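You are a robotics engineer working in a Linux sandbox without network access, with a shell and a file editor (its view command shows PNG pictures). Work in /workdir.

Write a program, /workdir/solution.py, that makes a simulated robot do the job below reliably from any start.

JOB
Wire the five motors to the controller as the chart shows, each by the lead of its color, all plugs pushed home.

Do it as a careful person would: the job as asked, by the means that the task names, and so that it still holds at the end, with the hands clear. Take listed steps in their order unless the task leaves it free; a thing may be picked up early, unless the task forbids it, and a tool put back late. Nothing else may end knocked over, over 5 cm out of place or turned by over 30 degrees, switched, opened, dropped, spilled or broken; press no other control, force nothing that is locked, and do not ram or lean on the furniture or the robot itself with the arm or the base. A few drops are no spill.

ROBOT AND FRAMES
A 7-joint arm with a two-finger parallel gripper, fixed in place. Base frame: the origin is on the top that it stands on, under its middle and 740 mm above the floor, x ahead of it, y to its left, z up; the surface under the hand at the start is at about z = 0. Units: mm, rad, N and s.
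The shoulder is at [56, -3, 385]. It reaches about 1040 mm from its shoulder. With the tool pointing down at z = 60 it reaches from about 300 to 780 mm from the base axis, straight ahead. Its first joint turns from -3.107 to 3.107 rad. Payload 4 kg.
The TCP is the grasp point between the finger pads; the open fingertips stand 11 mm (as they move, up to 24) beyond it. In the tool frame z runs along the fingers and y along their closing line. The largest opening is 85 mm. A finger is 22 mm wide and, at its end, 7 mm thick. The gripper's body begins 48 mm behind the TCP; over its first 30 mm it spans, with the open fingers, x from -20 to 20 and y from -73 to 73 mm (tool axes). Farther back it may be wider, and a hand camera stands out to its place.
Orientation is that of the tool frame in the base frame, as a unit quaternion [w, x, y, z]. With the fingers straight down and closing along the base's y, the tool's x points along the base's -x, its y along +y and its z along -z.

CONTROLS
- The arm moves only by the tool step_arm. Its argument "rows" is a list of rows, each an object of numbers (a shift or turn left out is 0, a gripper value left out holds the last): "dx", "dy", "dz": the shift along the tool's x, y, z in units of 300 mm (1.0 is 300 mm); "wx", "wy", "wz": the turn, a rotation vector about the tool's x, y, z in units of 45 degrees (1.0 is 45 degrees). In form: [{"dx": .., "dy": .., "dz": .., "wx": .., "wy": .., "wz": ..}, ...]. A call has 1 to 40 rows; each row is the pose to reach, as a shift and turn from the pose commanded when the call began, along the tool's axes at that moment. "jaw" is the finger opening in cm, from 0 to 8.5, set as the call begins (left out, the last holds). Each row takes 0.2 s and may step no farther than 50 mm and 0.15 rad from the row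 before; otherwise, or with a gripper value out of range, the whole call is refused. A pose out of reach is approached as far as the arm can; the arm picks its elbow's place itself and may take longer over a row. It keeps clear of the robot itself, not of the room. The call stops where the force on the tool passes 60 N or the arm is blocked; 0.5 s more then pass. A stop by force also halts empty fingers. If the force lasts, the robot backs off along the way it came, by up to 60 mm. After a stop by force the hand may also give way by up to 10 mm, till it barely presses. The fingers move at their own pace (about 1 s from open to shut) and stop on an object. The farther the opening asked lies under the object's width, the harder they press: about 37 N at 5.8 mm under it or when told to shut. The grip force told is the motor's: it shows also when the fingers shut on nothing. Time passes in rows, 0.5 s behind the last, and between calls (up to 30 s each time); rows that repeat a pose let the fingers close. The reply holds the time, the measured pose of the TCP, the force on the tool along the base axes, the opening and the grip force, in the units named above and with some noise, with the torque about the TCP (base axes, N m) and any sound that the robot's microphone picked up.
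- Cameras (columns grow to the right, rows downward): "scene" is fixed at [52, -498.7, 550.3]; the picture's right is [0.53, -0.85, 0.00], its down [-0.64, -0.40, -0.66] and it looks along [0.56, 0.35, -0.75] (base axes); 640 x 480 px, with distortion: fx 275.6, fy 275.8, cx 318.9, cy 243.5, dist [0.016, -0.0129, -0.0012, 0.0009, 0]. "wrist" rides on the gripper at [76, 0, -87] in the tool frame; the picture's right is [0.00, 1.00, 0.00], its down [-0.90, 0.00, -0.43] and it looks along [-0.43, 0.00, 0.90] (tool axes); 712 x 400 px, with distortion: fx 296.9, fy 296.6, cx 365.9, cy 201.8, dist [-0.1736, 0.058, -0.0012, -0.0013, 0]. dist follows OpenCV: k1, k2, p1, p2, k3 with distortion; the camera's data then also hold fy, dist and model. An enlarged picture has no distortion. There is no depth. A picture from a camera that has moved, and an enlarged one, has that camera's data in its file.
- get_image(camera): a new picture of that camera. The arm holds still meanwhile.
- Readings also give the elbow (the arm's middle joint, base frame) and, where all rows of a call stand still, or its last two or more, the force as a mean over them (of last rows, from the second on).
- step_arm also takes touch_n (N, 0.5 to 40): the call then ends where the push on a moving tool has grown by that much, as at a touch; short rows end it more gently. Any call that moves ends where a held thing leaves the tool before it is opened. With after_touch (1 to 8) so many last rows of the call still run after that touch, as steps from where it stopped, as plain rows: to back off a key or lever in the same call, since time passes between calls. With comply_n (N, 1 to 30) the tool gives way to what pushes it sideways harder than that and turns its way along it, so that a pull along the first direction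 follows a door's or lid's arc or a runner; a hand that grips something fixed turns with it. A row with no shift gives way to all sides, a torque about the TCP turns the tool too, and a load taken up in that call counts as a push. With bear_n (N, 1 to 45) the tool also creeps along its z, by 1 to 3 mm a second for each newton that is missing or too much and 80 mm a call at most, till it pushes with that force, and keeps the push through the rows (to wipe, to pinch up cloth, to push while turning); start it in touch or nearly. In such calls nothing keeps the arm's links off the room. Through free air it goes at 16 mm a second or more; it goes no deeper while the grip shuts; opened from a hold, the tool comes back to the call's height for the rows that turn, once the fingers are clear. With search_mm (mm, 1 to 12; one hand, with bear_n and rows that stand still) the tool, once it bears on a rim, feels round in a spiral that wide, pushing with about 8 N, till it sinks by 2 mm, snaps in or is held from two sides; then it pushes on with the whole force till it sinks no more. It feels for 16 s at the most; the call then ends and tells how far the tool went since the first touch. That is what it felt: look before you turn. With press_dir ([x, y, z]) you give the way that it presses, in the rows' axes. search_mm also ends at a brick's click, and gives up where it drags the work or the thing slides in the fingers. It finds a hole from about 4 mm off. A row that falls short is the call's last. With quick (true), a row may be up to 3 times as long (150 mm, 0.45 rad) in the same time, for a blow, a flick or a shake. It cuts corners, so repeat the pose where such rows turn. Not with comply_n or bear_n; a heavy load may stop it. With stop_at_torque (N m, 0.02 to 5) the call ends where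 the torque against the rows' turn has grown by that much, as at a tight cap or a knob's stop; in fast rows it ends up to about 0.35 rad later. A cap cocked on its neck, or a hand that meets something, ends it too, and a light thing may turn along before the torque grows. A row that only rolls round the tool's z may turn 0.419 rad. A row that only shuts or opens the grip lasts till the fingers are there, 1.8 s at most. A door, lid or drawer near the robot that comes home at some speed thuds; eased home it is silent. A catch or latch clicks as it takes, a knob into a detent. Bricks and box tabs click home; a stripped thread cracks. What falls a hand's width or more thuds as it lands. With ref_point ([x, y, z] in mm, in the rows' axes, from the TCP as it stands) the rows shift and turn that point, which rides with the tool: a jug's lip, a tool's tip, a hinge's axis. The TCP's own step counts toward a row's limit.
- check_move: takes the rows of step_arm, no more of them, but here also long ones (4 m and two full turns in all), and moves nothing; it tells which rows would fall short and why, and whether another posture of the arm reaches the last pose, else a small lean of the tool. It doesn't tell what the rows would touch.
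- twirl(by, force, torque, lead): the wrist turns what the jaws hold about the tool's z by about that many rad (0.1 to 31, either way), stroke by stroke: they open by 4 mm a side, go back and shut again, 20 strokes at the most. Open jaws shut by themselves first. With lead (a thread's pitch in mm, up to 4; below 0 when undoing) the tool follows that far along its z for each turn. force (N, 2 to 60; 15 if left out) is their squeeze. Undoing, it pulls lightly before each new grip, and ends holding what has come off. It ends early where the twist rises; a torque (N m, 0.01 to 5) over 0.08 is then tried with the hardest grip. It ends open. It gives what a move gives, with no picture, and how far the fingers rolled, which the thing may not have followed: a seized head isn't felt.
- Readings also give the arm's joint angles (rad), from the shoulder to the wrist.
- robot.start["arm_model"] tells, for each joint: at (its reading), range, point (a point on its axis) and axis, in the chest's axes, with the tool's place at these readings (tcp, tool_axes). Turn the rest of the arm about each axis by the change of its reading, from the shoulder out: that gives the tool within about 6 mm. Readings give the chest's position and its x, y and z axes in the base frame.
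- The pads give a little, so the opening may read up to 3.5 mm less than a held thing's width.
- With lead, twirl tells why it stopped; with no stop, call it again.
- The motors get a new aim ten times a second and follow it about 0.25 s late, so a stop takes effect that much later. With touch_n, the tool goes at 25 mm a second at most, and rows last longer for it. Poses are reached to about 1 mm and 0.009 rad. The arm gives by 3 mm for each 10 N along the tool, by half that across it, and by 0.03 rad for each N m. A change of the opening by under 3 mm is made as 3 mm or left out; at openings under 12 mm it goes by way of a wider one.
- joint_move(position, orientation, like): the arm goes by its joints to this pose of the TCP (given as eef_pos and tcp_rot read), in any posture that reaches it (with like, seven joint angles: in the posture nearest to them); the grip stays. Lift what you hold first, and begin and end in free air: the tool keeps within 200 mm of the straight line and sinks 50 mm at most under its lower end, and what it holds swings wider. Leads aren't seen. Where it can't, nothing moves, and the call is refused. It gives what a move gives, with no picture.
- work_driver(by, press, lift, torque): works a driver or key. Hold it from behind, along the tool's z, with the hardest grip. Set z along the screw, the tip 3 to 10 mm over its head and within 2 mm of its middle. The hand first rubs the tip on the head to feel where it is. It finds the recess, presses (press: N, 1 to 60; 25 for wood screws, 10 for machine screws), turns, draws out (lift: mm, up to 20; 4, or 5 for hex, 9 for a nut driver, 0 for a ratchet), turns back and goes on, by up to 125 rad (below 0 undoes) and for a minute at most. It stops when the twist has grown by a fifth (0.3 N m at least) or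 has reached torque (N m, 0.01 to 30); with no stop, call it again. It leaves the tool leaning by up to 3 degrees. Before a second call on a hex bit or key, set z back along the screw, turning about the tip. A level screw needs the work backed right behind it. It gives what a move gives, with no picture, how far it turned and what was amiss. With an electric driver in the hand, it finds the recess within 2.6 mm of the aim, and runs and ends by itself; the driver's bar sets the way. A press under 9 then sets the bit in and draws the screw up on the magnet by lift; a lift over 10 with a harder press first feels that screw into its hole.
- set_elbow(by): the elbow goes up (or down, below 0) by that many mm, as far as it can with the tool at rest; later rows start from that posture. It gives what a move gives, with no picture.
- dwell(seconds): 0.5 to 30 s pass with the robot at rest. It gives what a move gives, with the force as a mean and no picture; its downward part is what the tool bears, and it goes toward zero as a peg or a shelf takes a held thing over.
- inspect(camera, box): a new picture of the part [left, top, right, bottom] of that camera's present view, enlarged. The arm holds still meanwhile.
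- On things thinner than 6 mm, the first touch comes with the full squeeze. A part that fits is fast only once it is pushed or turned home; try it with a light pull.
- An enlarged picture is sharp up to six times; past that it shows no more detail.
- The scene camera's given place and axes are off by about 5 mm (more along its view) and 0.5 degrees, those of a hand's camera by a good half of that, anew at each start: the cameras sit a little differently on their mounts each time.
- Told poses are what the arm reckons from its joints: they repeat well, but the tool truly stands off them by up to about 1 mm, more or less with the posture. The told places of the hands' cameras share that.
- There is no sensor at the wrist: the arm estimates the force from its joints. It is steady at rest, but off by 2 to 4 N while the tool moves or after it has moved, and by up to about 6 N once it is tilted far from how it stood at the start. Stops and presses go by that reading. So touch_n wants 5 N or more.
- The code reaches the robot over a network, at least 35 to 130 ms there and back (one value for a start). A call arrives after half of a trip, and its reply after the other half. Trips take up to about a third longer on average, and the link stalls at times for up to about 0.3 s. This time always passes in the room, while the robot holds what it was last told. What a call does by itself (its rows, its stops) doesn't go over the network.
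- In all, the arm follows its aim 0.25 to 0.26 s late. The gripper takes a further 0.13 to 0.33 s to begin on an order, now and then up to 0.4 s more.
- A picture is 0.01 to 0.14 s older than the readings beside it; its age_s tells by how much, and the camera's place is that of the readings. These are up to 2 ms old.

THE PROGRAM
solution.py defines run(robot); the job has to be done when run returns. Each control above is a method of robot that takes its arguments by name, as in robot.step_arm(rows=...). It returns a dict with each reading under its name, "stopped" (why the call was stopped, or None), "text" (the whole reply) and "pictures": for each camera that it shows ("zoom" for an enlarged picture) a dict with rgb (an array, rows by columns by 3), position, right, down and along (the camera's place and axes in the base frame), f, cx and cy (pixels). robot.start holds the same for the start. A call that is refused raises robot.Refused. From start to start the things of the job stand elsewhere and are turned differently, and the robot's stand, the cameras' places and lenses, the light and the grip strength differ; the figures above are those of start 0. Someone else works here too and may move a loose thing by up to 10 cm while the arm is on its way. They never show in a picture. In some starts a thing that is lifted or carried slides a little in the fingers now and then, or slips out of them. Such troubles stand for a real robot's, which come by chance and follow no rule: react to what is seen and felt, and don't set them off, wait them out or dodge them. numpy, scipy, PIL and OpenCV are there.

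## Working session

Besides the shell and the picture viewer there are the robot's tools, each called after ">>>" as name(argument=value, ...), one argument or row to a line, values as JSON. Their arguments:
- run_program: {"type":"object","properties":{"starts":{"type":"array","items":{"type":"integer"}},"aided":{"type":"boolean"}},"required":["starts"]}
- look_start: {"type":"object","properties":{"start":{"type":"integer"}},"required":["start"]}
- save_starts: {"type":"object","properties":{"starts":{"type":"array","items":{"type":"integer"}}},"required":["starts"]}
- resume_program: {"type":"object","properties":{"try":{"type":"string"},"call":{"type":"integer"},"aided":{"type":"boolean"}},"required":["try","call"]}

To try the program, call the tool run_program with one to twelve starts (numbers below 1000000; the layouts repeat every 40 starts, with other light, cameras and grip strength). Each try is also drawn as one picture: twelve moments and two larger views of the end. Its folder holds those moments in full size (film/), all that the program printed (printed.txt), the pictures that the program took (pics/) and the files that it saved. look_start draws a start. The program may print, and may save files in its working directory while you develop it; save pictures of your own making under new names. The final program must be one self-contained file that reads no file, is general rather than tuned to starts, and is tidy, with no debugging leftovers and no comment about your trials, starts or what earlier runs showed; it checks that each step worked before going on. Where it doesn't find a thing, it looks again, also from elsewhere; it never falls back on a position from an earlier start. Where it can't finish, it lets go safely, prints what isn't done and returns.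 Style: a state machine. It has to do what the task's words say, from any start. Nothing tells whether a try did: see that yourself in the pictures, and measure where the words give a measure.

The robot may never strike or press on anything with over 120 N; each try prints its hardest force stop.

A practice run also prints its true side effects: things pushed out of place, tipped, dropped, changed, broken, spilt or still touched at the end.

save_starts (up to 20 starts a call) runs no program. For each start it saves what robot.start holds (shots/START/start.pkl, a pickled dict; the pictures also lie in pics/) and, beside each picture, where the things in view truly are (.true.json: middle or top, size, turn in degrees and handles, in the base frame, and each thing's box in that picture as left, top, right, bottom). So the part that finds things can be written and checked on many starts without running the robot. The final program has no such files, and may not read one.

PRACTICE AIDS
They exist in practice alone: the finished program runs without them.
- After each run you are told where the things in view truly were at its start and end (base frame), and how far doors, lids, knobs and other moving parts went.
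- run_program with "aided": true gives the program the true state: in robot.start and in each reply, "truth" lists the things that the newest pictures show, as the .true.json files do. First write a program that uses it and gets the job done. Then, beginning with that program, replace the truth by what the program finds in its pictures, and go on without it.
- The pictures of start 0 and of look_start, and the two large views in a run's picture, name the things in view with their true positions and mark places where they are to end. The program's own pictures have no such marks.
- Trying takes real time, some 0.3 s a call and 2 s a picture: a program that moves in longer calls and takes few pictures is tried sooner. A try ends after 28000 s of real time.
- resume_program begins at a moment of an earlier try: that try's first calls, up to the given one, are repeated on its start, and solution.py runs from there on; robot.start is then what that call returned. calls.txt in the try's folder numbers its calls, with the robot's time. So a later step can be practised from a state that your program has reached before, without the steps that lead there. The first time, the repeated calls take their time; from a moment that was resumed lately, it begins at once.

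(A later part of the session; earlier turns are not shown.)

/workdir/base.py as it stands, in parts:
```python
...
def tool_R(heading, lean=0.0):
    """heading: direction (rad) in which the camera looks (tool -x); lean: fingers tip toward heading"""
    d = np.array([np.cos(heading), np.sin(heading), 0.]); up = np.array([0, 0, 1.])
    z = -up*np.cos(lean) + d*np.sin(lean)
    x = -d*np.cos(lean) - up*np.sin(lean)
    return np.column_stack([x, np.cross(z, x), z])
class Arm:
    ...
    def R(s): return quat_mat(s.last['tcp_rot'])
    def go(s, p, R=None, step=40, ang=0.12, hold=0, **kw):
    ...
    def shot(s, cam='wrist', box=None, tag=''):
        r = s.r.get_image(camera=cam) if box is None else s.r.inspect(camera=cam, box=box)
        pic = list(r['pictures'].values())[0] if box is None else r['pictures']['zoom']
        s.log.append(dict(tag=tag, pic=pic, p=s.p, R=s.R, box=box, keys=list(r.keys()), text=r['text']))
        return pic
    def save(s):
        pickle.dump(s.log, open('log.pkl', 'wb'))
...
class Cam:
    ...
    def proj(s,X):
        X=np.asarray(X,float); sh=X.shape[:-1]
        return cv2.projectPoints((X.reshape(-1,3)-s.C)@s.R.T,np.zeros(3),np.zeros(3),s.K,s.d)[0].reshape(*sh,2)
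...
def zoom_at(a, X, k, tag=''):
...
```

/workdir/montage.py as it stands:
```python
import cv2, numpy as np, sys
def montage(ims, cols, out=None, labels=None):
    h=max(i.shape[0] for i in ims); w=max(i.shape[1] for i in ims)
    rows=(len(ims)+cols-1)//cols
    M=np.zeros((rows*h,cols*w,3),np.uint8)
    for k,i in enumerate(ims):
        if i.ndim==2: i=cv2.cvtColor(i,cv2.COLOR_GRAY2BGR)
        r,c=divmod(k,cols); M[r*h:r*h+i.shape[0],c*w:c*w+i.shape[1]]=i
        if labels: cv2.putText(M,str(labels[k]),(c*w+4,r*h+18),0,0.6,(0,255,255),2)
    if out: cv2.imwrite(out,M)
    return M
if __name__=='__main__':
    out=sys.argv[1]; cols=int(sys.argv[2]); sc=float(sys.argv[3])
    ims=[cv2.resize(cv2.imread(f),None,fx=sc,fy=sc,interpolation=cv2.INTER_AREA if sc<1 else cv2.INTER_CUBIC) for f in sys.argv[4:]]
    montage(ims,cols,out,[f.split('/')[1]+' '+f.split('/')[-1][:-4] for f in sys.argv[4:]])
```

View /workdir/v/a.png

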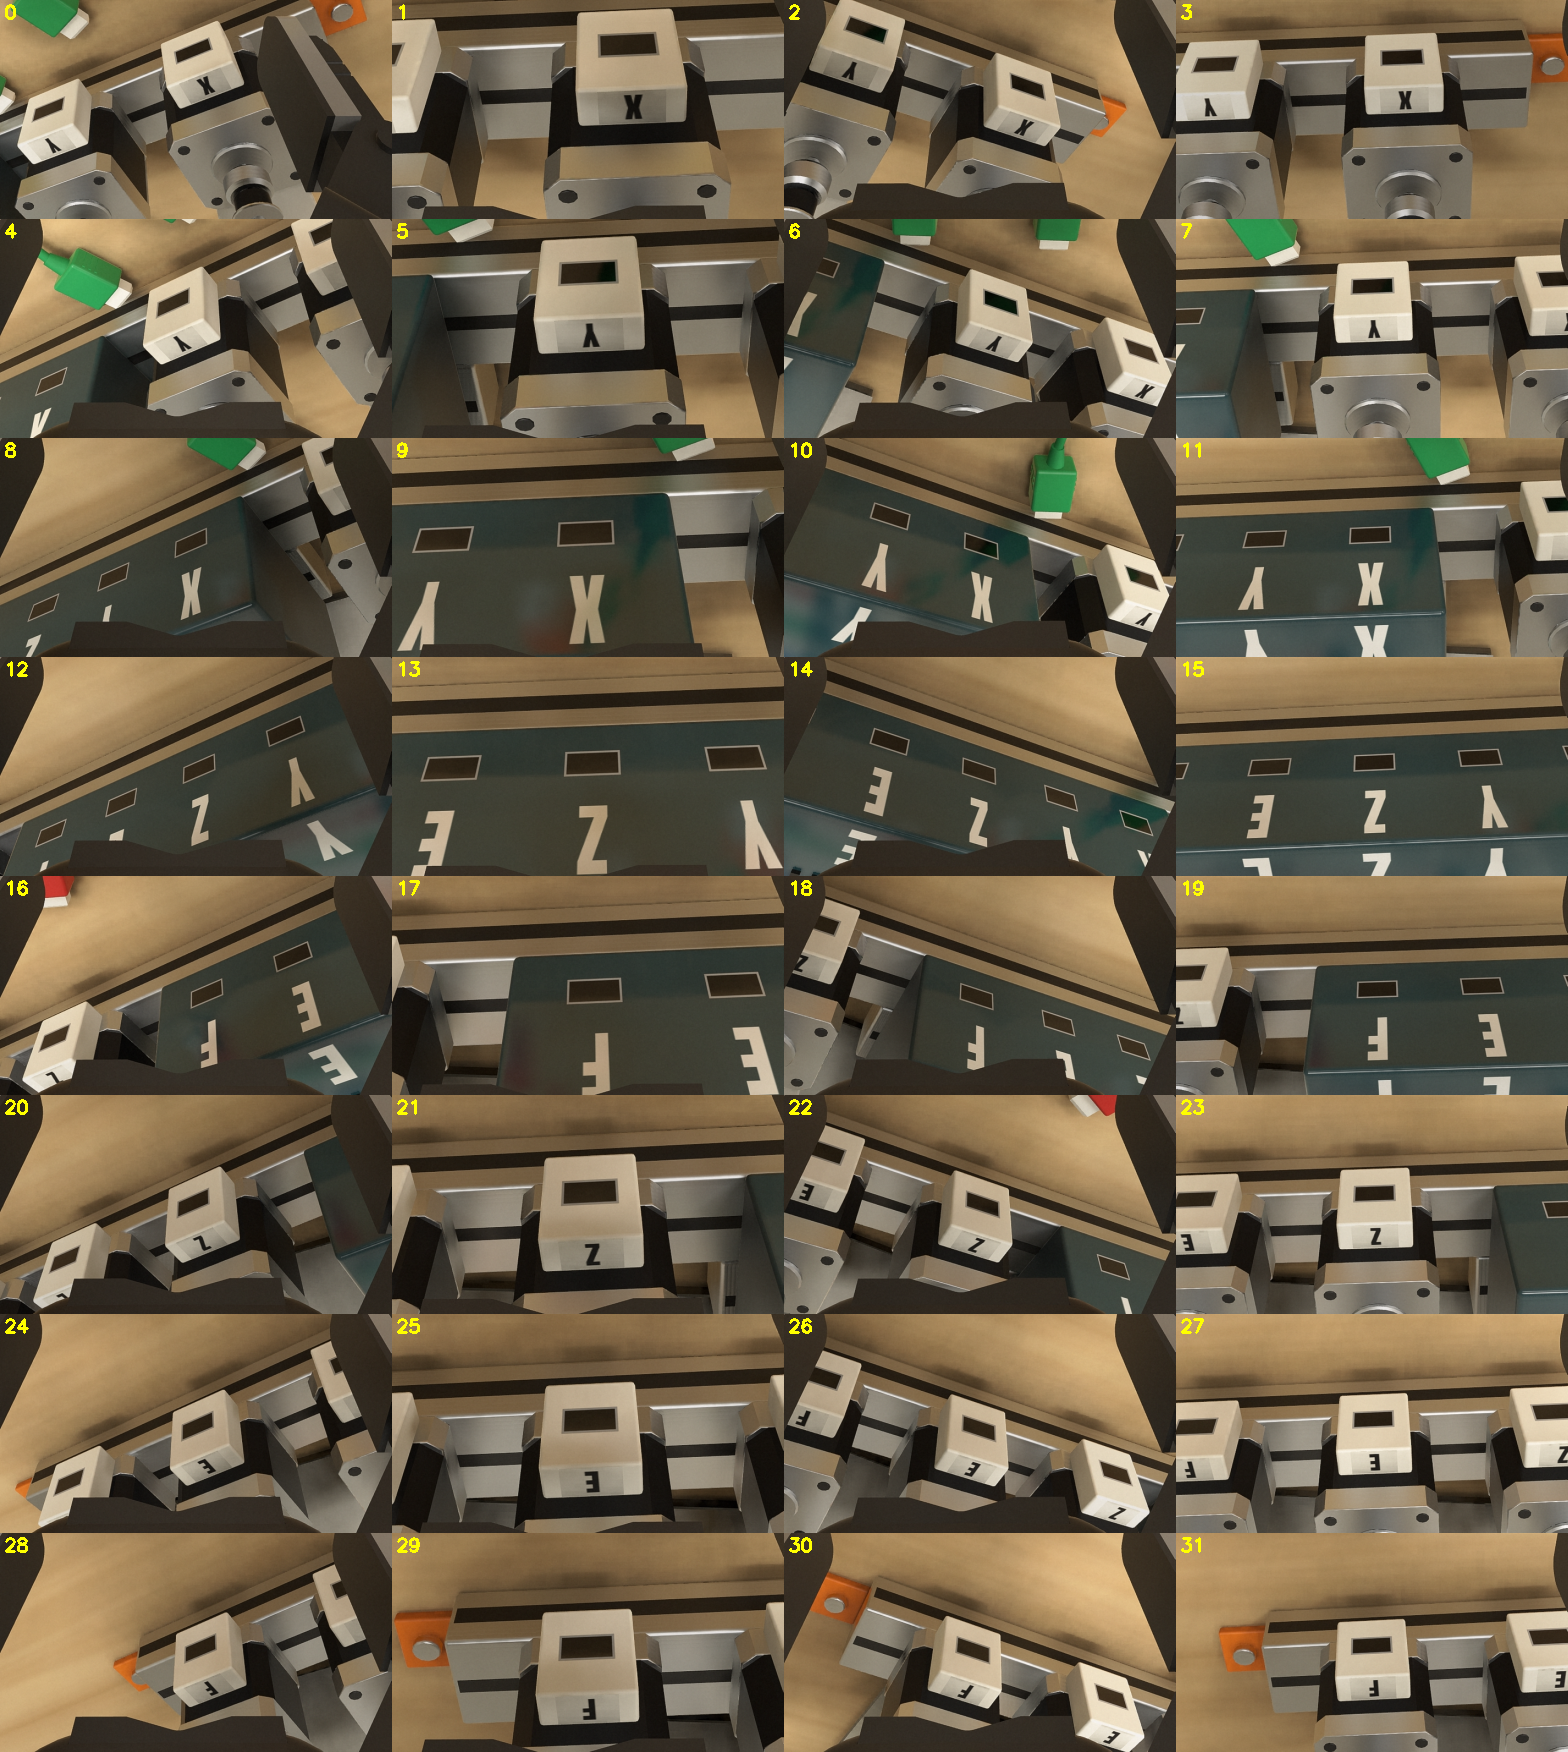

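View /workdir/v/b.png

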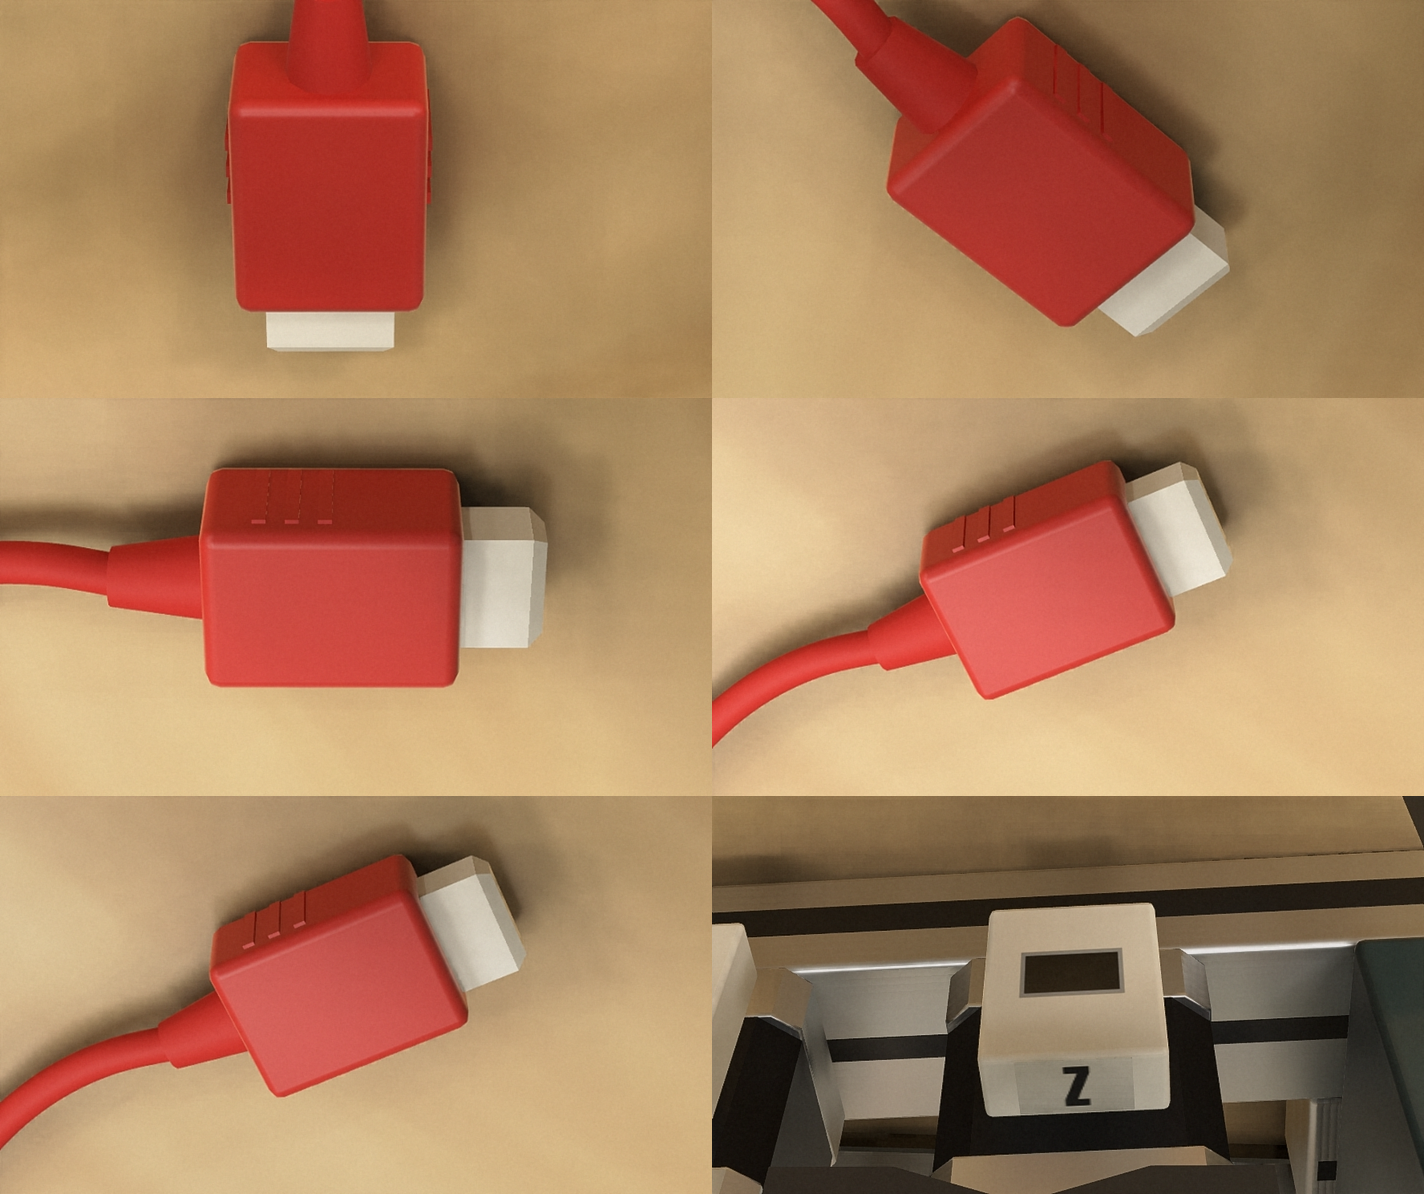

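```bash
cd /workdir; cat > ba0.py <<'E'
import pickle,numpy as np,cv2
from base import *
from montage import montage
from scipy.optimize import least_squares
L=pickle.load(open('runs/004_start0/log.pkl','rb'))
yaw=np.radians(-50);u=np.array([np.cos(yaw), np.sin(yaw), 0]); v=np.array([-u[1], u[0], 0]); up=np.array([0,0,1.])
y0=np.radians(-48);u0=np.array([np.cos(y0), np.sin(y0), 0])
c=np.array([344., -325, 32])
obs=[];ims=[]
S=10
for i,l in enumerate(L[:32]):
    cam=Cam(l['pic']); du=float(l['tag'][1:]); X=c+du*u0
    gx,gy=np.meshgrid(np.arange(-220,221)/S,np.arange(-150,151)/S)
    W=X+gx[...,None]*u-gy[...,None]*up
    m=cam.proj(W).astype(np.float32)
    im=cv2.remap(l['pic']['rgb'],m[...,0],m[...,1],cv2.INTER_CUBIC)
    g=np.log(cv2.GaussianBlur(im.astype(np.float32).mean(2),(0,0),1.5)+10)
    dx=cv2.Sobel(g,-1,1,0);dy=cv2.Sobel(g,-1,0,1)
    best=None
    for w in range(62,76,2):
      for h in range(34,46,2):
        vx=cv2.blur(dx,(1,2*h-7));hy=cv2.blur(dy,(2*w-7,1))
        sc=np.minimum(np.minimum(np.roll(vx,-w,1),-np.roll(vx,w,1)),np.minimum(np.roll(hy,-h,0),-np.roll(hy,h,0)))
        k=np.unravel_index(sc.argmax(),sc.shape)
        if best is None or sc[k]>best[0]: best=(sc[k],k,w,h)
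    s,(y,x),w,h=best
    # subpixel edges
    def pk(prof,a):
        seg=prof[a-5:a+6];j=seg.argmax()+a-5
        return j+0.5*(prof[j-1]-prof[j+1])/(prof[j-1]-2*prof[j]+prof[j+1])
    gl=cv2.GaussianBlur(im.astype(np.float32).mean(2),(0,0),1.)
    dx=cv2.Sobel(gl,-1,1,0);dy=cv2.Sobel(gl,-1,0,1)
    px=dx[y-h+8:y+h-8].mean(0);py=dy[:,x-w+8:x+w-8].mean(1)
    e=[pk(-px,x-w),pk(px,x+w),pk(-py,y-h),pk(py,y+h)]
    cs=np.array([[e[0],e[2]],[e[1],e[2]],[e[1],e[3]],[e[0],e[3]]])
    Wc=X+((cs[:,:1]-220)/S)*u-((cs[:,1:]-150)/S)*up
    obs.append((i,du,cam.proj(Wc),s))
    cv2.polylines(im,[cs.astype(np.int32)],True,(255,0,0))
    ims.append(cv2.resize(im[...,::-1],None,fx=.5,fy=.5))
montage(ims,8,'v/a.png')
dus=sorted(set(o[1] for o in obs))
def res(x):
    dt,dr,w,h=x[:3],x[3:6],x[6],x[7]; P=x[8:].reshape(-1,3); r=[]
    for i,du,px,s in obs:
        cam=Cam(L[i]['pic']); cam.C=cam.C+cam.R.T@dt; cam.R=Rot.from_rotvec(dr).as_matrix()@cam.R
        X=P[dus.index(du)]
        Wc=X+np.array([[-1],[1],[1],[-1]])*w/2*u+np.array([[1],[1],[-1],[-1]])*h/2*up
        r.append((cam.proj(Wc)-px)*np.linalg.norm(X-cam.C)/cam.K[0,0])
    return np.r_[np.ravel(r),dt/3*.1,dr/.005*.1]
x0=np.r_[np.zeros(6),14,8,np.ravel([c+d*u0 for d in dus])]
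f=least_squares(res,x0,loss='soft_l1',f_scale=.3)
x=f.x;print(x[:8].round(4));P=x[8:].reshape(-1,3)
uu=P[-1]-P[0];uu[2]=0;uu/=np.linalg.norm(uu);vv=np.array([-uu[1],uu[0],0]);print(np.degrees(np.arctan2(uu[1],uu[0])))
for p in P: print(p.round(2),((p-P[3])@uu).round(2),((p-P[3])@vv).round(2))
print(res(x)[:-6].reshape(32,4,2).mean(1).round(2).reshape(8,8))
E
python3 ba0.py
```

```text
/workdir/ba0.py:33: RuntimeWarning: Mean of empty slice.
  px=dx[y-h+8:y+h-8].mean(0);py=dy[:,x-w+8:x+w-8].mean(1)
numpy/_core/_methods.py:136: RuntimeWarning: invalid value encountered in divide
  ret = um.true_divide(
/workdir/ba0.py:38: RuntimeWarning: invalid value encountered in cast
  cv2.polylines(im,[cs.astype(np.int32)],True,(255,0,0))
Traceback (most recent call last):
  File "/workdir/ba0.py", line 34, in <module>
    e=[pk(-px,x-w),pk(px,x+w),pk(-py,y-h),pk(py,y+h)]
                   ~~^^^^^^^^
  File "/workdir/ba0.py", line 29, in pk
    seg=prof[a-5:a+6];j=seg.argmax()+a-5
                        ~~~~~~~~~~^^
ValueError: attempt to get argmax of an empty sequence
```

View /workdir/v/a.png

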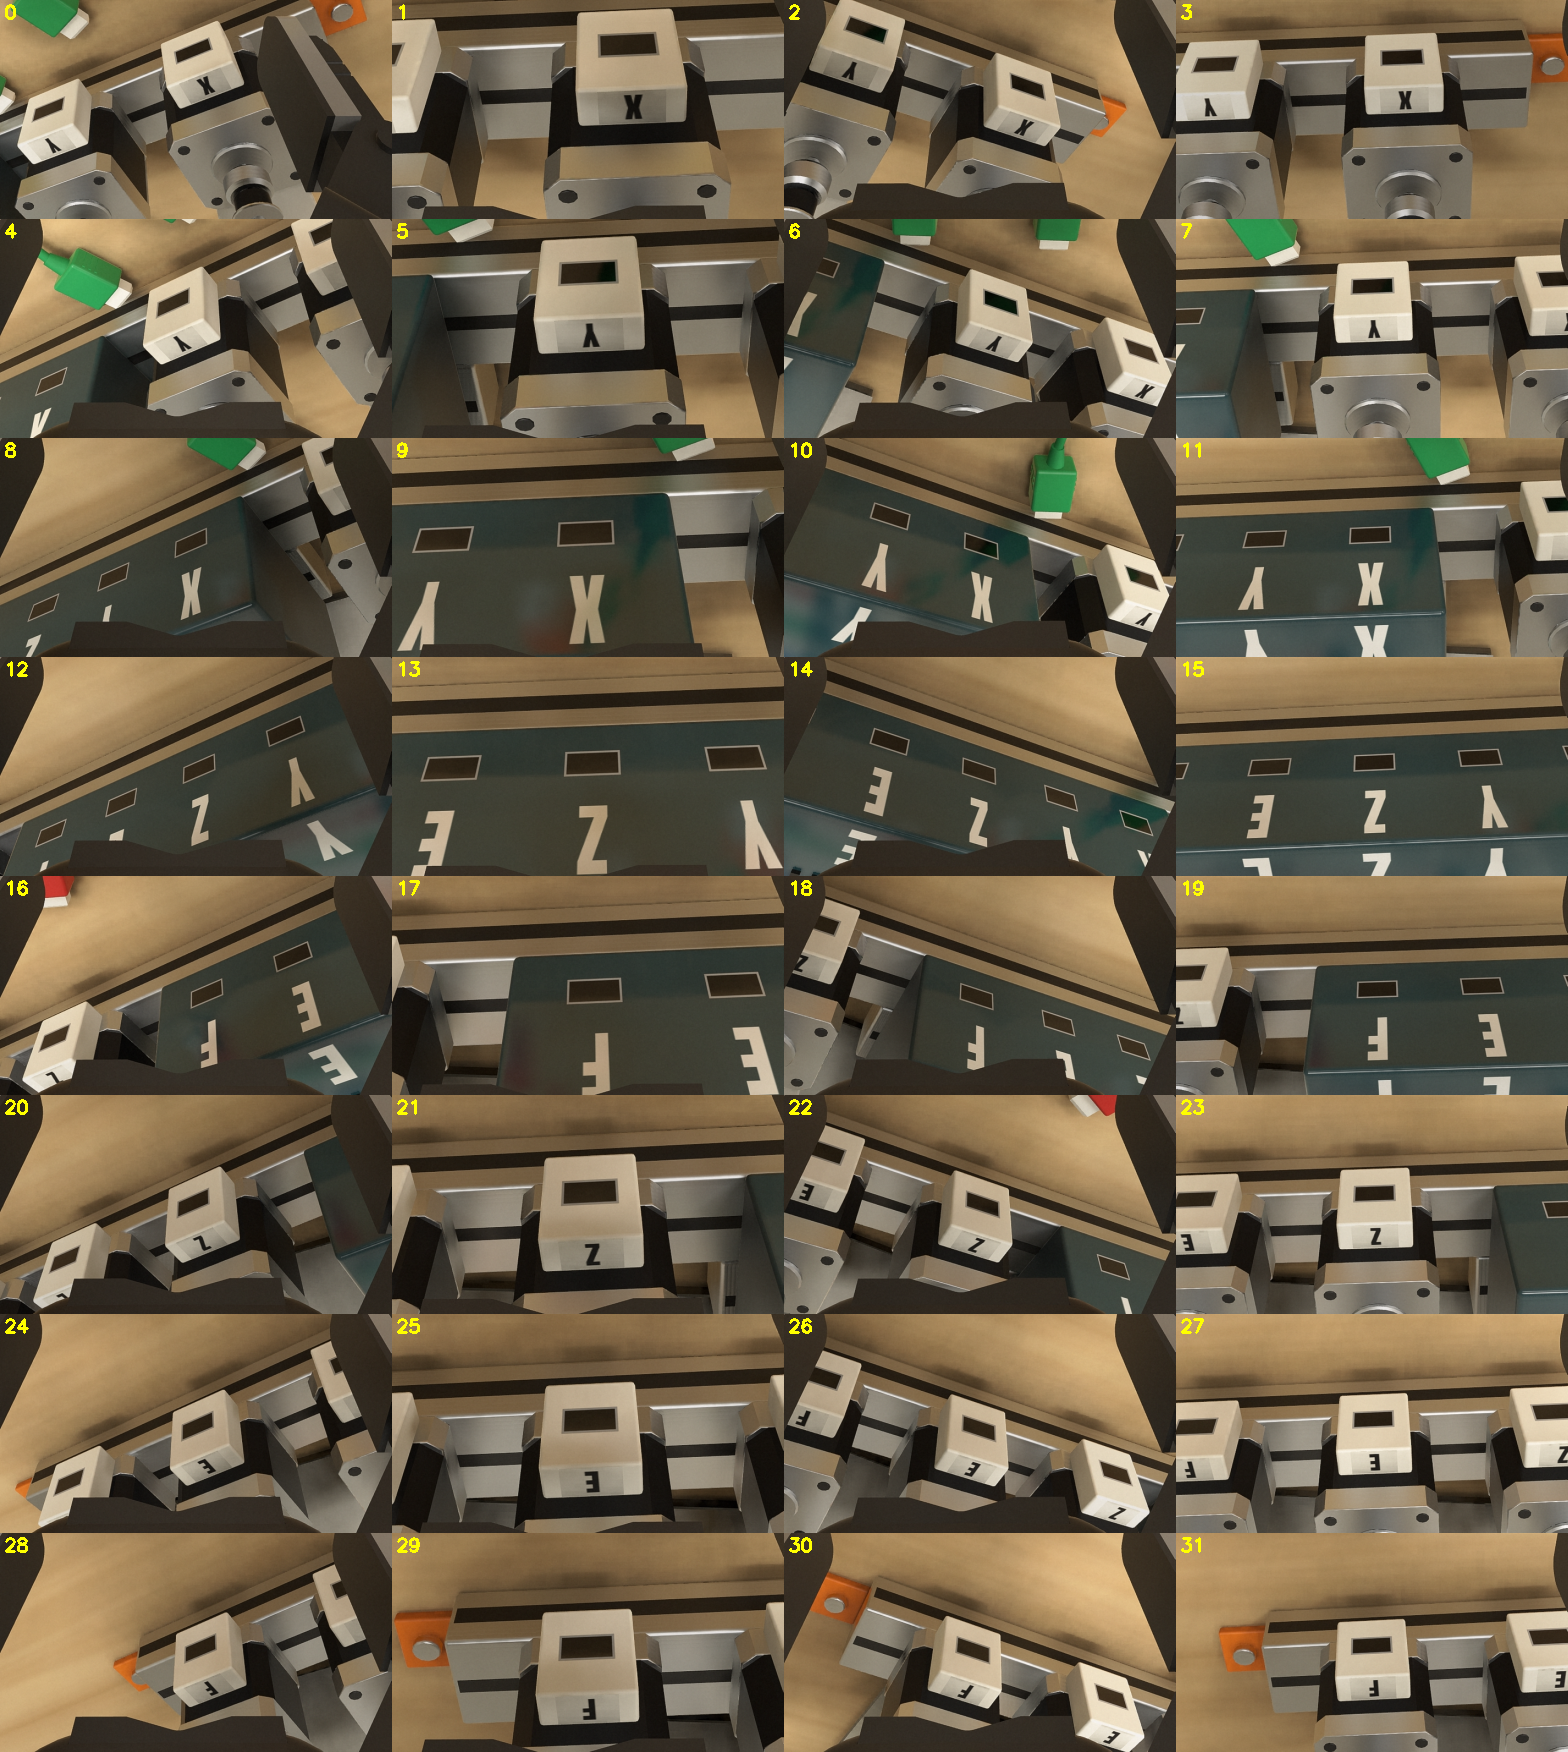

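```bash
cd /workdir; python3 - <<'E'
s=open('ba0.py').read()
s=s.replace("np.arange(-220,221)/S,np.arange(-150,151)/S","np.arange(-280,281)/S,np.arange(-280,281)/S").replace("-220)/S","-280)/S").replace("-150)/S","-280)/S")
s=s.replace("        k=np.unravel_index","        sc[:h+8]=sc[-h-8:]=-9;sc[:,:w+8]=sc[:,-w-8:]=-9\n        k=np.unravel_index")
s=s.replace("fx=.5,fy=.5","fx=.25,fy=.25")
s=s.replace("y0=np.radians(-48)","y0=np.radians(-50)")
open('ba0.py','w').write(s)
E
python3 ba0.py
```

```text
[-8.10000e-01  4.89994e+01  1.64829e+01 -7.46000e-02 -1.00000e-03
  4.90000e-03  9.56740e+00  5.10250e+00]
-47.6052531946918
[ 207.57 -174.03   71.25] -203.67 -0.21
[ 243.68 -211.11   55.47] -151.94 1.46
[ 292.55 -269.06   67.61] -76.18 -1.52
[ 345.04 -324.3    68.14] 0.0 0.0
[ 390.34 -385.99   72.44] 76.1 -8.14
[ 440.93 -433.71   67.8 ] 145.45 -2.96
[ 485.89 -480.56   67.77] 210.37 -1.34
[ 530.14 -527.36   68.88] 274.77 -0.21
[[  2.32  -6.04  -1.31   0.37   0.73  -3.57  -2.17   1.58]
 [ -3.72 -14.08  -0.3   -0.3   -0.05   2.35   8.45   2.67]
 [  0.23   2.53  -0.03  -1.02   0.06   0.21  -0.29  -0.16]
 [  0.41   2.42  -0.33  -0.85   0.14   0.39  -0.16  -0.41]
 [ -4.4   -0.9    8.21   5.93  -0.52   6.93  -0.18  -5.91]
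 [  0.25   2.66   0.16  -0.52  -0.03   0.2   -0.53  -0.5 ]
 [  0.36   2.62  -0.19  -0.92   0.19   0.07  -0.28  -0.19]
 [ -0.13   2.82   0.14  -0.35  -0.28  -0.05   0.98  -0.17]]
```

View /workdir/v/a.png

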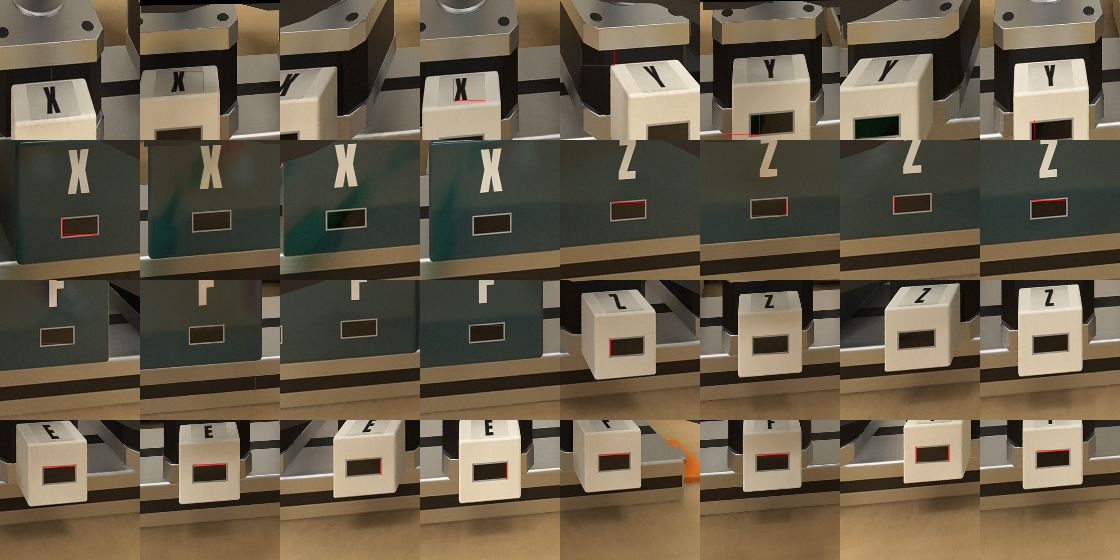

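```bash
cd /workdir; python3 - <<'E'
s=open('ba0.py').read()
s=s.replace("yaw=np.radians(-50)","yaw=np.radians(-45.3)").replace("y0=np.radians(-50)","y0=np.radians(-45.3)")
s=s.replace("X=c+du*u0","X=c+du*u0-(12 if abs(du)>100 else 0)*v+2*v").replace("np.arange(-280,281)/S,np.arange(-280,281)/S","np.arange(-200,201)/S,np.arange(-200,201)/S").replace("-280)/S","-200)/S")
open('ba0.py','w').write(s)
E
python3 ba0.py
```

```text
[ 3.06880e+00  2.48660e+00  8.80900e-01  6.00000e-04 -1.00000e-03
  0.00000e+00  1.37302e+01  6.42260e+00]
-44.93000295603753
[ 186.29 -181.02   34.77] -209.82 -11.08
[ 232.46 -226.71   34.21] -144.86 -10.82
[ 289.22 -267.33   34.03] -76.0 0.51
[ 342.66 -321.36   34.36] 0.0 0.0
[ 396.5  -375.14   34.36] 76.09 -0.05
[ 437.66 -431.57   34.13] 145.08 -10.93
[ 483.53 -477.5    33.98] 210.01 -11.05
[ 529.59 -523.48   34.11] 275.09 -11.08
[[ 0.1  -0.01 -0.27  0.   -0.01  0.14  0.08 -0.19]
 [ 0.09  0.05 -0.11 -0.11  0.06  0.02 -0.01  0.03]
 [ 0.02  0.05 -0.02 -0.15  0.02  0.02 -0.01  0.08]
 [ 0.01 -0.18  0.    0.02  0.04  0.07 -0.14  0.08]
 [ 0.08  0.02 -0.06  0.04  0.1  -0.08 -0.06  0.01]
 [-0.09 -0.11  0.07  0.16 -0.26  0.19  0.02 -0.14]
 [ 0.03 -0.   -0.07  0.2   0.05 -0.08  0.02  0.01]
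 [ 0.02 -0.03  0.01  0.12  0.1  -0.43 -0.06  0.14]]
```

```bash
cd /workdir; cat base.py > solution.py; cat >> solution.py <<'E'
def show(r, tag=''):
    extra=[l for l in r['text'].split('\n') if not l.startswith(('time_s','eef_pos','tcp_rot','ft_force','torque','grip_w','grasp_f','joint','elbow','chest'))]
    print(tag, r['time_s'], r['eef_pos'], r['tcp_rot'], 'F',r['ft_force'],'T',r['torque'], r['grip_width'], r['grasp_force'], r['stopped'], extra)
def plugs(r,name): return [(t['centre'],t['yaw'],t['tilt']) for t in r['truth'] if t['name']==name] if isinstance(r['truth'],list) else r['truth']
def run(robot):
    a = Arm(robot)
    yaw = np.radians(-44.93)
    u = np.array([np.cos(yaw), np.sin(yaw), 0]); v = np.array([-u[1], u[0], 0]); up=np.array([0,0,1.])
    h = yaw+np.pi/2
    c = np.array([342.66, -321.36, 34.2])
    P = np.array([371.,-451,6]); hp=np.radians(19); d=np.array([np.cos(hp),np.sin(hp),0])
    G = P-2*d; G[2]=25.5
    show(a.go(G+60*up,tool_R(hp),jaw=3.5,hold=2)); a.shot()
    show(a.go(G,tool_R(hp),step=15,hold=2)); a.shot(); zoom_at(a,P,5)
    show(a.go(a.p,jaw=0,hold=5)); zoom_at(a,P,5)
    show(a.go(G+70*up,tool_R(hp),step=15,hold=2)); zoom_at(a,a.p-19*up,5)
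    S=c-76*u
    T=S-v*(22.5)+19.5*up
    show(a.go(T-40*v+45*up,tool_R(h),step=25,hold=2)); a.shot('scene')
    show(a.go(T-6*v,tool_R(h),step=15,hold=2)); show(a.go(T-6*v,tool_R(h),hold=2)); a.shot(); zoom_at(a,a.p-19*up+10*v,5)
    for k in range(16):
        r=robot.step_arm(rows=[dict(dx=-(2 if k<2 else 1.2)/300)]*3); a.last=r; show(r,'%.1f'%((a.p-T)@v))
        if k%3==0: zoom_at(a,a.p-19*up+10*v,5)
        if np.array(r['ft_force'])@v<-40: break
    zoom_at(a,a.p-19*up+10*v,5)
    show(a.go(a.p,jaw=3.0,hold=5))
    show(a.go(a.p+60*up-10*v,step=15)); a.shot(); zoom_at(a,S,5)
    show(a.go(a.p+160*up-60*v)); a.shot(); a.shot('scene')
    a.save()
E
```

```text
(no output)
```

>>> run_program(
  starts=[0],
  aided=true,
)

```text
start 0: the program ran to its end; ended at 44 s after 45 calls; force stops 0; side effects: none; picture: runs/005_start0/film.png
truly, at the start (base frame, mm): red motor lead middle [297.0, -508.0, 3.0]; red plug middle [371.0, -451.0, 6.0], turned -71.0 degrees; red plug middle [391.0, -507.0, 6.0], turned -71.0 degrees; green motor lead middle [193.0, -339.0, 9.0]; green plug middle [201.0, -241.0, 6.0], turned -22.0 degrees; green plug middle [257.0, -263.0, 6.0], turned -22.0 degrees; blue motor lead middle [386.0, -654.0, 3.0]; blue plug middle [466.0, -606.0, 6.0], turned -77.0 degrees; blue plug middle [479.0, -664.0, 6.0], turned -77.0 degrees; yellow motor lead middle [44.0, -238.0, 3.0]; yellow plug middle [94.0, -159.0, 6.0], turned -51.0 degrees; yellow plug middle [132.0, -205.0, 6.0], turned -51.0 degrees; orange motor lead middle [165.0, -398.0, 3.0]; orange plug middle [239.0, -341.0, 6.0], turned -71.0 degrees; orange plug middle [259.0, -398.0, 6.0], turned -71.0 degrees; wiring chart middle [536.0, -257.0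, 133.0], turned -52.0 degrees
truly, at the end (base frame, mm): red motor lead middle [231.0, -392.0, 13.0]; red plug middle [280.0, -277.0, 34.0], turned -45.0 degrees; red plug middle [341.0, -463.0, 6.0], turned -109.0 degrees; green motor lead middle [193.0, -339.0, 8.0]; green plug middle [201.0, -241.0, 6.0], turned -22.0 degrees; green plug middle [257.0, -263.0, 6.0], turned -22.0 degrees; blue motor lead middle [386.0, -654.0, 3.0]; blue plug middle [466.0, -606.0, 6.0], turned -77.0 degrees; blue plug middle [479.0, -664.0, 6.0], turned -77.0 degrees; yellow motor lead middle [44.0, -238.0, 3.0]; yellow plug middle [94.0, -159.0, 6.0], turned -51.0 degrees; yellow plug middle [132.0, -205.0, 6.0], turned -51.0 degrees; orange motor lead middle [165.0, -398.0, 3.0]; orange plug middle [239.0, -341.0, 6.0], turned -71.0 degrees; orange plug middle [259.0, -398.0, 6.0], turned -71.0 degrees; wiring chart middle [536.0, -257.0, 133.0], turned -52.0 degrees
None ['mean force: [-3.14, -1.38, 0.85]']
-0.6 20.7 [272.7, -284.2, 53.4] [0.002, -0.385, 0.923, -0.001] F [-4.3, -2.0, 0.7] T [0.14, -0.45, 0.08] 18.0 36.6 None ['mean force: [-4.17, -1.93, 0.72]']
0.7 22.1 [273.5, -283.2, 53.4] [0.0, -0.384, 0.923, -0.002] F [-4.8, -4.0, 0.5] T [0.15, -0.36, 0.07] 18.0 37.1 None ['mean force: [-4.81, -4.02, 0.57]']
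1.0 23.4 [273.7, -282.9, 53.4] [0.0, -0.384, 0.923, -0.002] F [-5.5, -4.9, 0.3] T [0.14, -0.36, 0.07] 18.0 36.7 None ['mean force: [-5.45, -4.85, 0.39]']
1.3 24.6 [273.9, -282.7, 53.4] [-0.001, -0.383, 0.924, -0.002] F [-7.0, -6.0, 0.4] T [0.09, -0.3, 0.03] 18.0 37.1 None ['mean force: [-7.03, -6.03, 0.37]']
1.2 26.1 [273.9, -282.8, 53.6] [-0.003, -0.383, 0.924, -0.003] F [-9.0, -7.5, 0.3] T [0.07, -0.29, 0.04] 18.0 37.2 None ['mean force: [-8.93, -7.52, 0.33]']
1.4 27.3 [274.1, -282.8, 53.6] [-0.003, -0.383, 0.924, -0.003] F [-10.4, -8.7, 0.2] T [0.07, -0.27, 0.03] 18.0 37.1 None ['mean force: [-10.32, -8.65, 0.3]']
1.8 28.6 [274.5, -282.6, 53.8] [-0.004, -0.384, 0.924, -0.001] F [-10.8, -10.8, -0.5] T [0.04, -0.25, 0.07] 18.0 36.7 None ['mean force: [-10.92, -10.47, -0.39]']
1.9 30.0 [274.6, -282.6, 53.8] [-0.006, -0.384, 0.924, 0.0] F [-12.5, -11.8, -0.4] T [0.01, -0.21, 0.08] 18.0 36.8 None ['mean force: [-12.34, -11.79, -0.37]']
3.6 31.2 [275.9, -281.4, 53.7] [-0.006, -0.384, 0.924, 0.0] F [-11.4, -11.3, -0.5] T [0.26, -0.32, 0.06] 18.0 36.6 None ['mean force: [-11.4, -11.29, -0.38]']
3.7 32.5 [275.9, -281.3, 53.7] [-0.006, -0.383, 0.924, -0.001] F [-12.3, -12.3, -0.4] T [0.23, -0.3, 0.06] 18.0 37.3 None ['mean force: [-12.35, -12.36, -0.34]']
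7.7 33.8 [278.7, -278.4, 53.6] [-0.004, -0.383, 0.924, 0.0] F [-9.1, -8.9, -0.6] T [0.16, -0.3, 0.08] 18.0 36.5 None ['mean force: [-9.31, -8.99, -0.57]', 'heard: snap']
7.8 35.1 [278.7, -278.3, 53.6] [-0.004, -0.382, 0.924, -0.001] F [-10.9, -10.7, -0.3] T [0.16, -0.3, 0.04] 18.0 37.2 None ['mean force: [-10.8, -10.7, -0.33]']
7.8 36.4 [278.7, -278.3, 53.6] [-0.004, -0.382, 0.924, -0.001] F [-12.4, -12.0, -0.5] T [0.16, -0.31, 0.07] 18.0 37.2 None ['mean force: [-12.43, -11.95, -0.41]']
 39.3 [278.7, -278.3, 53.6] [-0.004, -0.382, 0.924, -0.001] F [-2.1, -1.3, 0.2] T [0.32, -0.43, 0.11] 29.9 0.1 None ['mean force: [-2.27, -1.48, 0.23]']
 41.0 [275.8, -280.8, 114.1] [0.0, -0.386, 0.923, 0.0] F [-1.6, -0.4, 0.6] T [0.25, -0.41, -0.01] 29.9 0.0 None []
 43.1 [233.5, -322.9, 274.3] [0.0, -0.386, 0.923, -0.001] F [-1.6, 0.3, 0.0] T [0.21, -0.39, -0.12] 29.9 0.0 None []
```

```bash
cd /workdir; head -8 runs/005_start0/printed.txt | cut -c1-200; python3 - <<'E'
import pickle,glob,cv2
from montage import montage
L=pickle.load(open('runs/005_start0/log.pkl','rb'))
print(len(L))
montage([cv2.resize(L[i]['pic']['rgb'][...,::-1],(570,320),interpolation=cv2.INTER_AREA) for i in [1,2,3,4,5,6,7,9,14,15,16,17]],3,'v/a.png',[1,2,3,4,5,6,7,9,14,15,16,17])
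E
```

```text
 2.4 [369.3, -451.9, 85.4] [-0.001, -0.166, 0.986, -0.001] F [-2.0, -0.1, -1.5] T [0.11, -0.41, -0.04] 35.2 0.1 None ['mean force: [-1.92, -0.23, -1.74]']
 4.3 [369.1, -451.5, 25.6] [-0.001, -0.166, 0.986, -0.001] F [-2.4, 0.3, 0.5] T [0.01, -0.56, -0.03] 35.2 0.1 None ['mean force: [-2.44, 0.2, 0.33]']
 7.1 [369.1, -451.3, 25.4] [-0.001, -0.166, 0.986, -0.001] F [-2.3, 0.3, 0.5] T [0.01, -0.54, -0.03] 18.0 36.5 None ['mean force: [-2.42, 0.34, 0.47]']
 9.3 [369.1, -452.2, 95.5] [0.003, -0.166, 0.986, 0.004] F [-1.3, -0.1, -0.5] T [0.3, -0.34, 0.01] 18.0 36.9 None ['mean force: [-1.25, -0.14, -0.45]']
 12.1 [245.2, -310.9, 98.8] [-0.004, -0.381, 0.925, -0.002] F [-1.6, -1.2, -0.8] T [0.57, -0.26, -0.03] 18.0 36.3 None ['mean force: [-1.62, -1.06, -0.65]']
 14.1 [269.0, -287.8, 53.5] [0.002, -0.381, 0.925, -0.001] F [-2.4, -1.1, 0.9] T [0.23, -0.4, -0.12] 18.0 36.5 None ['mean force: [-2.28, -1.0, 0.7]']
 15.3 [269.0, -287.8, 53.4] [0.002, -0.385, 0.923, -0.001] F [-2.5, -1.0, 0.9] T [0.23, -0.42, -0.12] 18.0 36.4 None ['mean force: [-2.5, -1.06, 0.81]']
-4.8 16.8 [269.9, -287.3, 53.4] [0.002, -0.385, 0.923, -0.001] F [-2.8, -1.1, 0.7] T [0.25, -0.42, -0.18] 18.0 36.6 None ['mean force: [-2.81, -1.03, 0.71]']
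19
```

View /workdir/v/a.png

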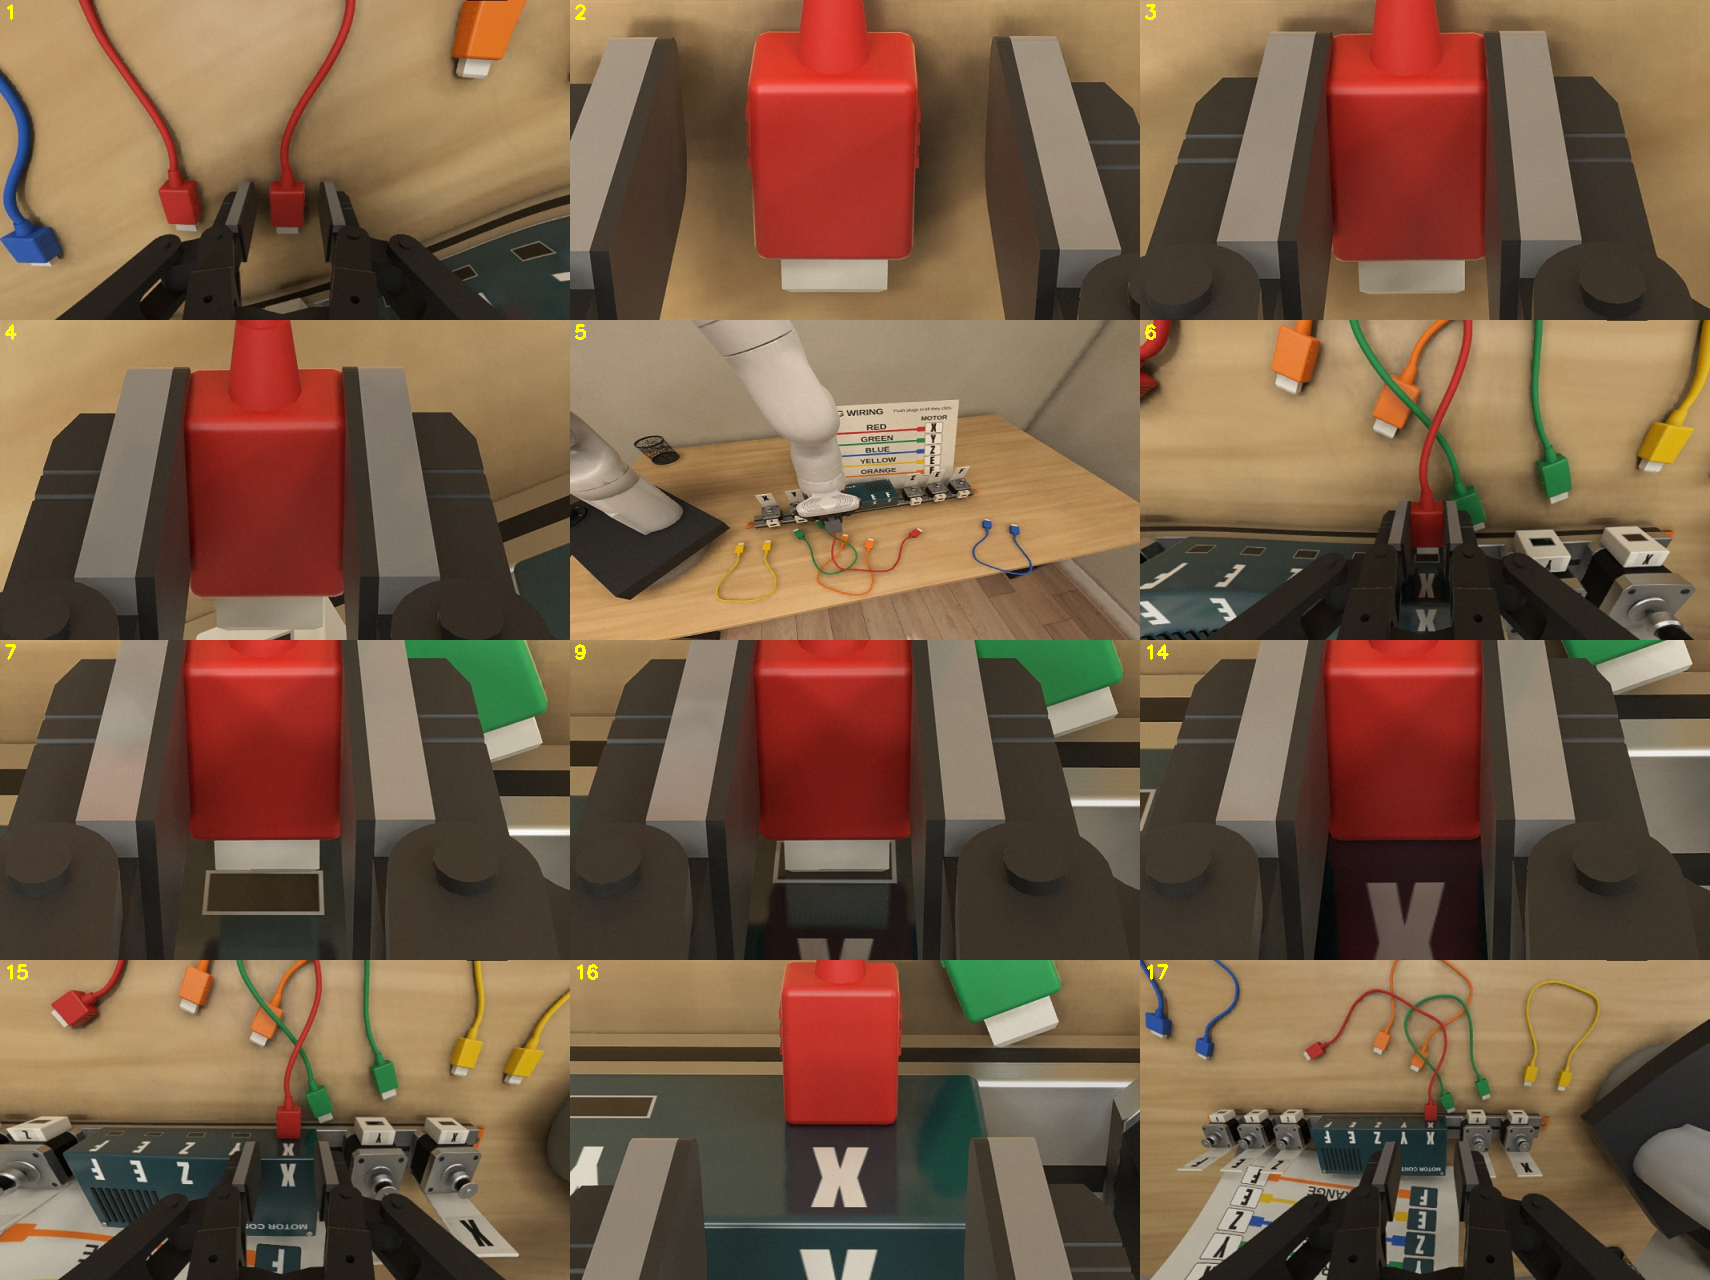

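```bash
cd /workdir; python3 - <<'E'
import pickle,numpy as np,cv2
from base import *
from montage import montage
L=pickle.load(open('runs/003_start0/log.pkl','rb'))
L5=pickle.load(open('runs/005_start0/log.pkl','rb'))
yaw=np.radians(-44.93);u=np.array([np.cos(yaw), np.sin(yaw), 0]); v=np.array([-u[1], u[0], 0]); up=np.array([0,0,1.])
c=np.array([342.66, -321.36, 0])
def cam(p):
    k=Cam(p); k.C=k.C+k.R.T@[3.07,2.49,.88]; return k
def rect(p,o,e1,e2,r1,r2,S):
    gx,gy=np.meshgrid(np.arange(r1[0]*S,r1[1]*S)/S,np.arange(r2[1]*S,r2[0]*S,-1)/S)
    m=cam(p).proj(o+gx[...,None]*e1+gy[...,None]*e2).astype(np.float32)
    im=cv2.remap(p['rgb'],m[...,0],m[...,1],cv2.INTER_CUBIC)[...,::-1].copy()
    for x in range(-400,400,50):
        X=int((x-r1[0])*S); cv2.line(im,(X,0),(X,8),(0,0,255)); cv2.putText(im,str(x),(X,20),0,.4,(0,0,255))
    for y in range(-400,400,20):
        Y=int((r2[1]-y)*S); cv2.line(im,(0,Y),(1400,Y),(0,255,255) if y%100==0 else (0,0,255),1) if y%100==0 else cv2.line(im,(0,Y),(10,Y),(0,0,255)); cv2.putText(im,str(y),(10,Y),0,.4,(0,0,255))
    return im
a=rect(L[1]['pic'],c,u,up,(-280,340),(-10,110),2.3)
b=rect(L5[17]['pic'],c+71*up,u,v,(-280,340),(-30,130),2.3)
d=rect(L[0]['pic'],c+71*up,u,v,(-280,340),(-30,130),2.3)
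e=rect(L5[17]['pic'],c+3*up,u,v,(-280,340),(-30,70),2.3)
cv2.imwrite('v/a.png',np.vstack([a,b,d,e]))
E
```

```text
(no output)
```

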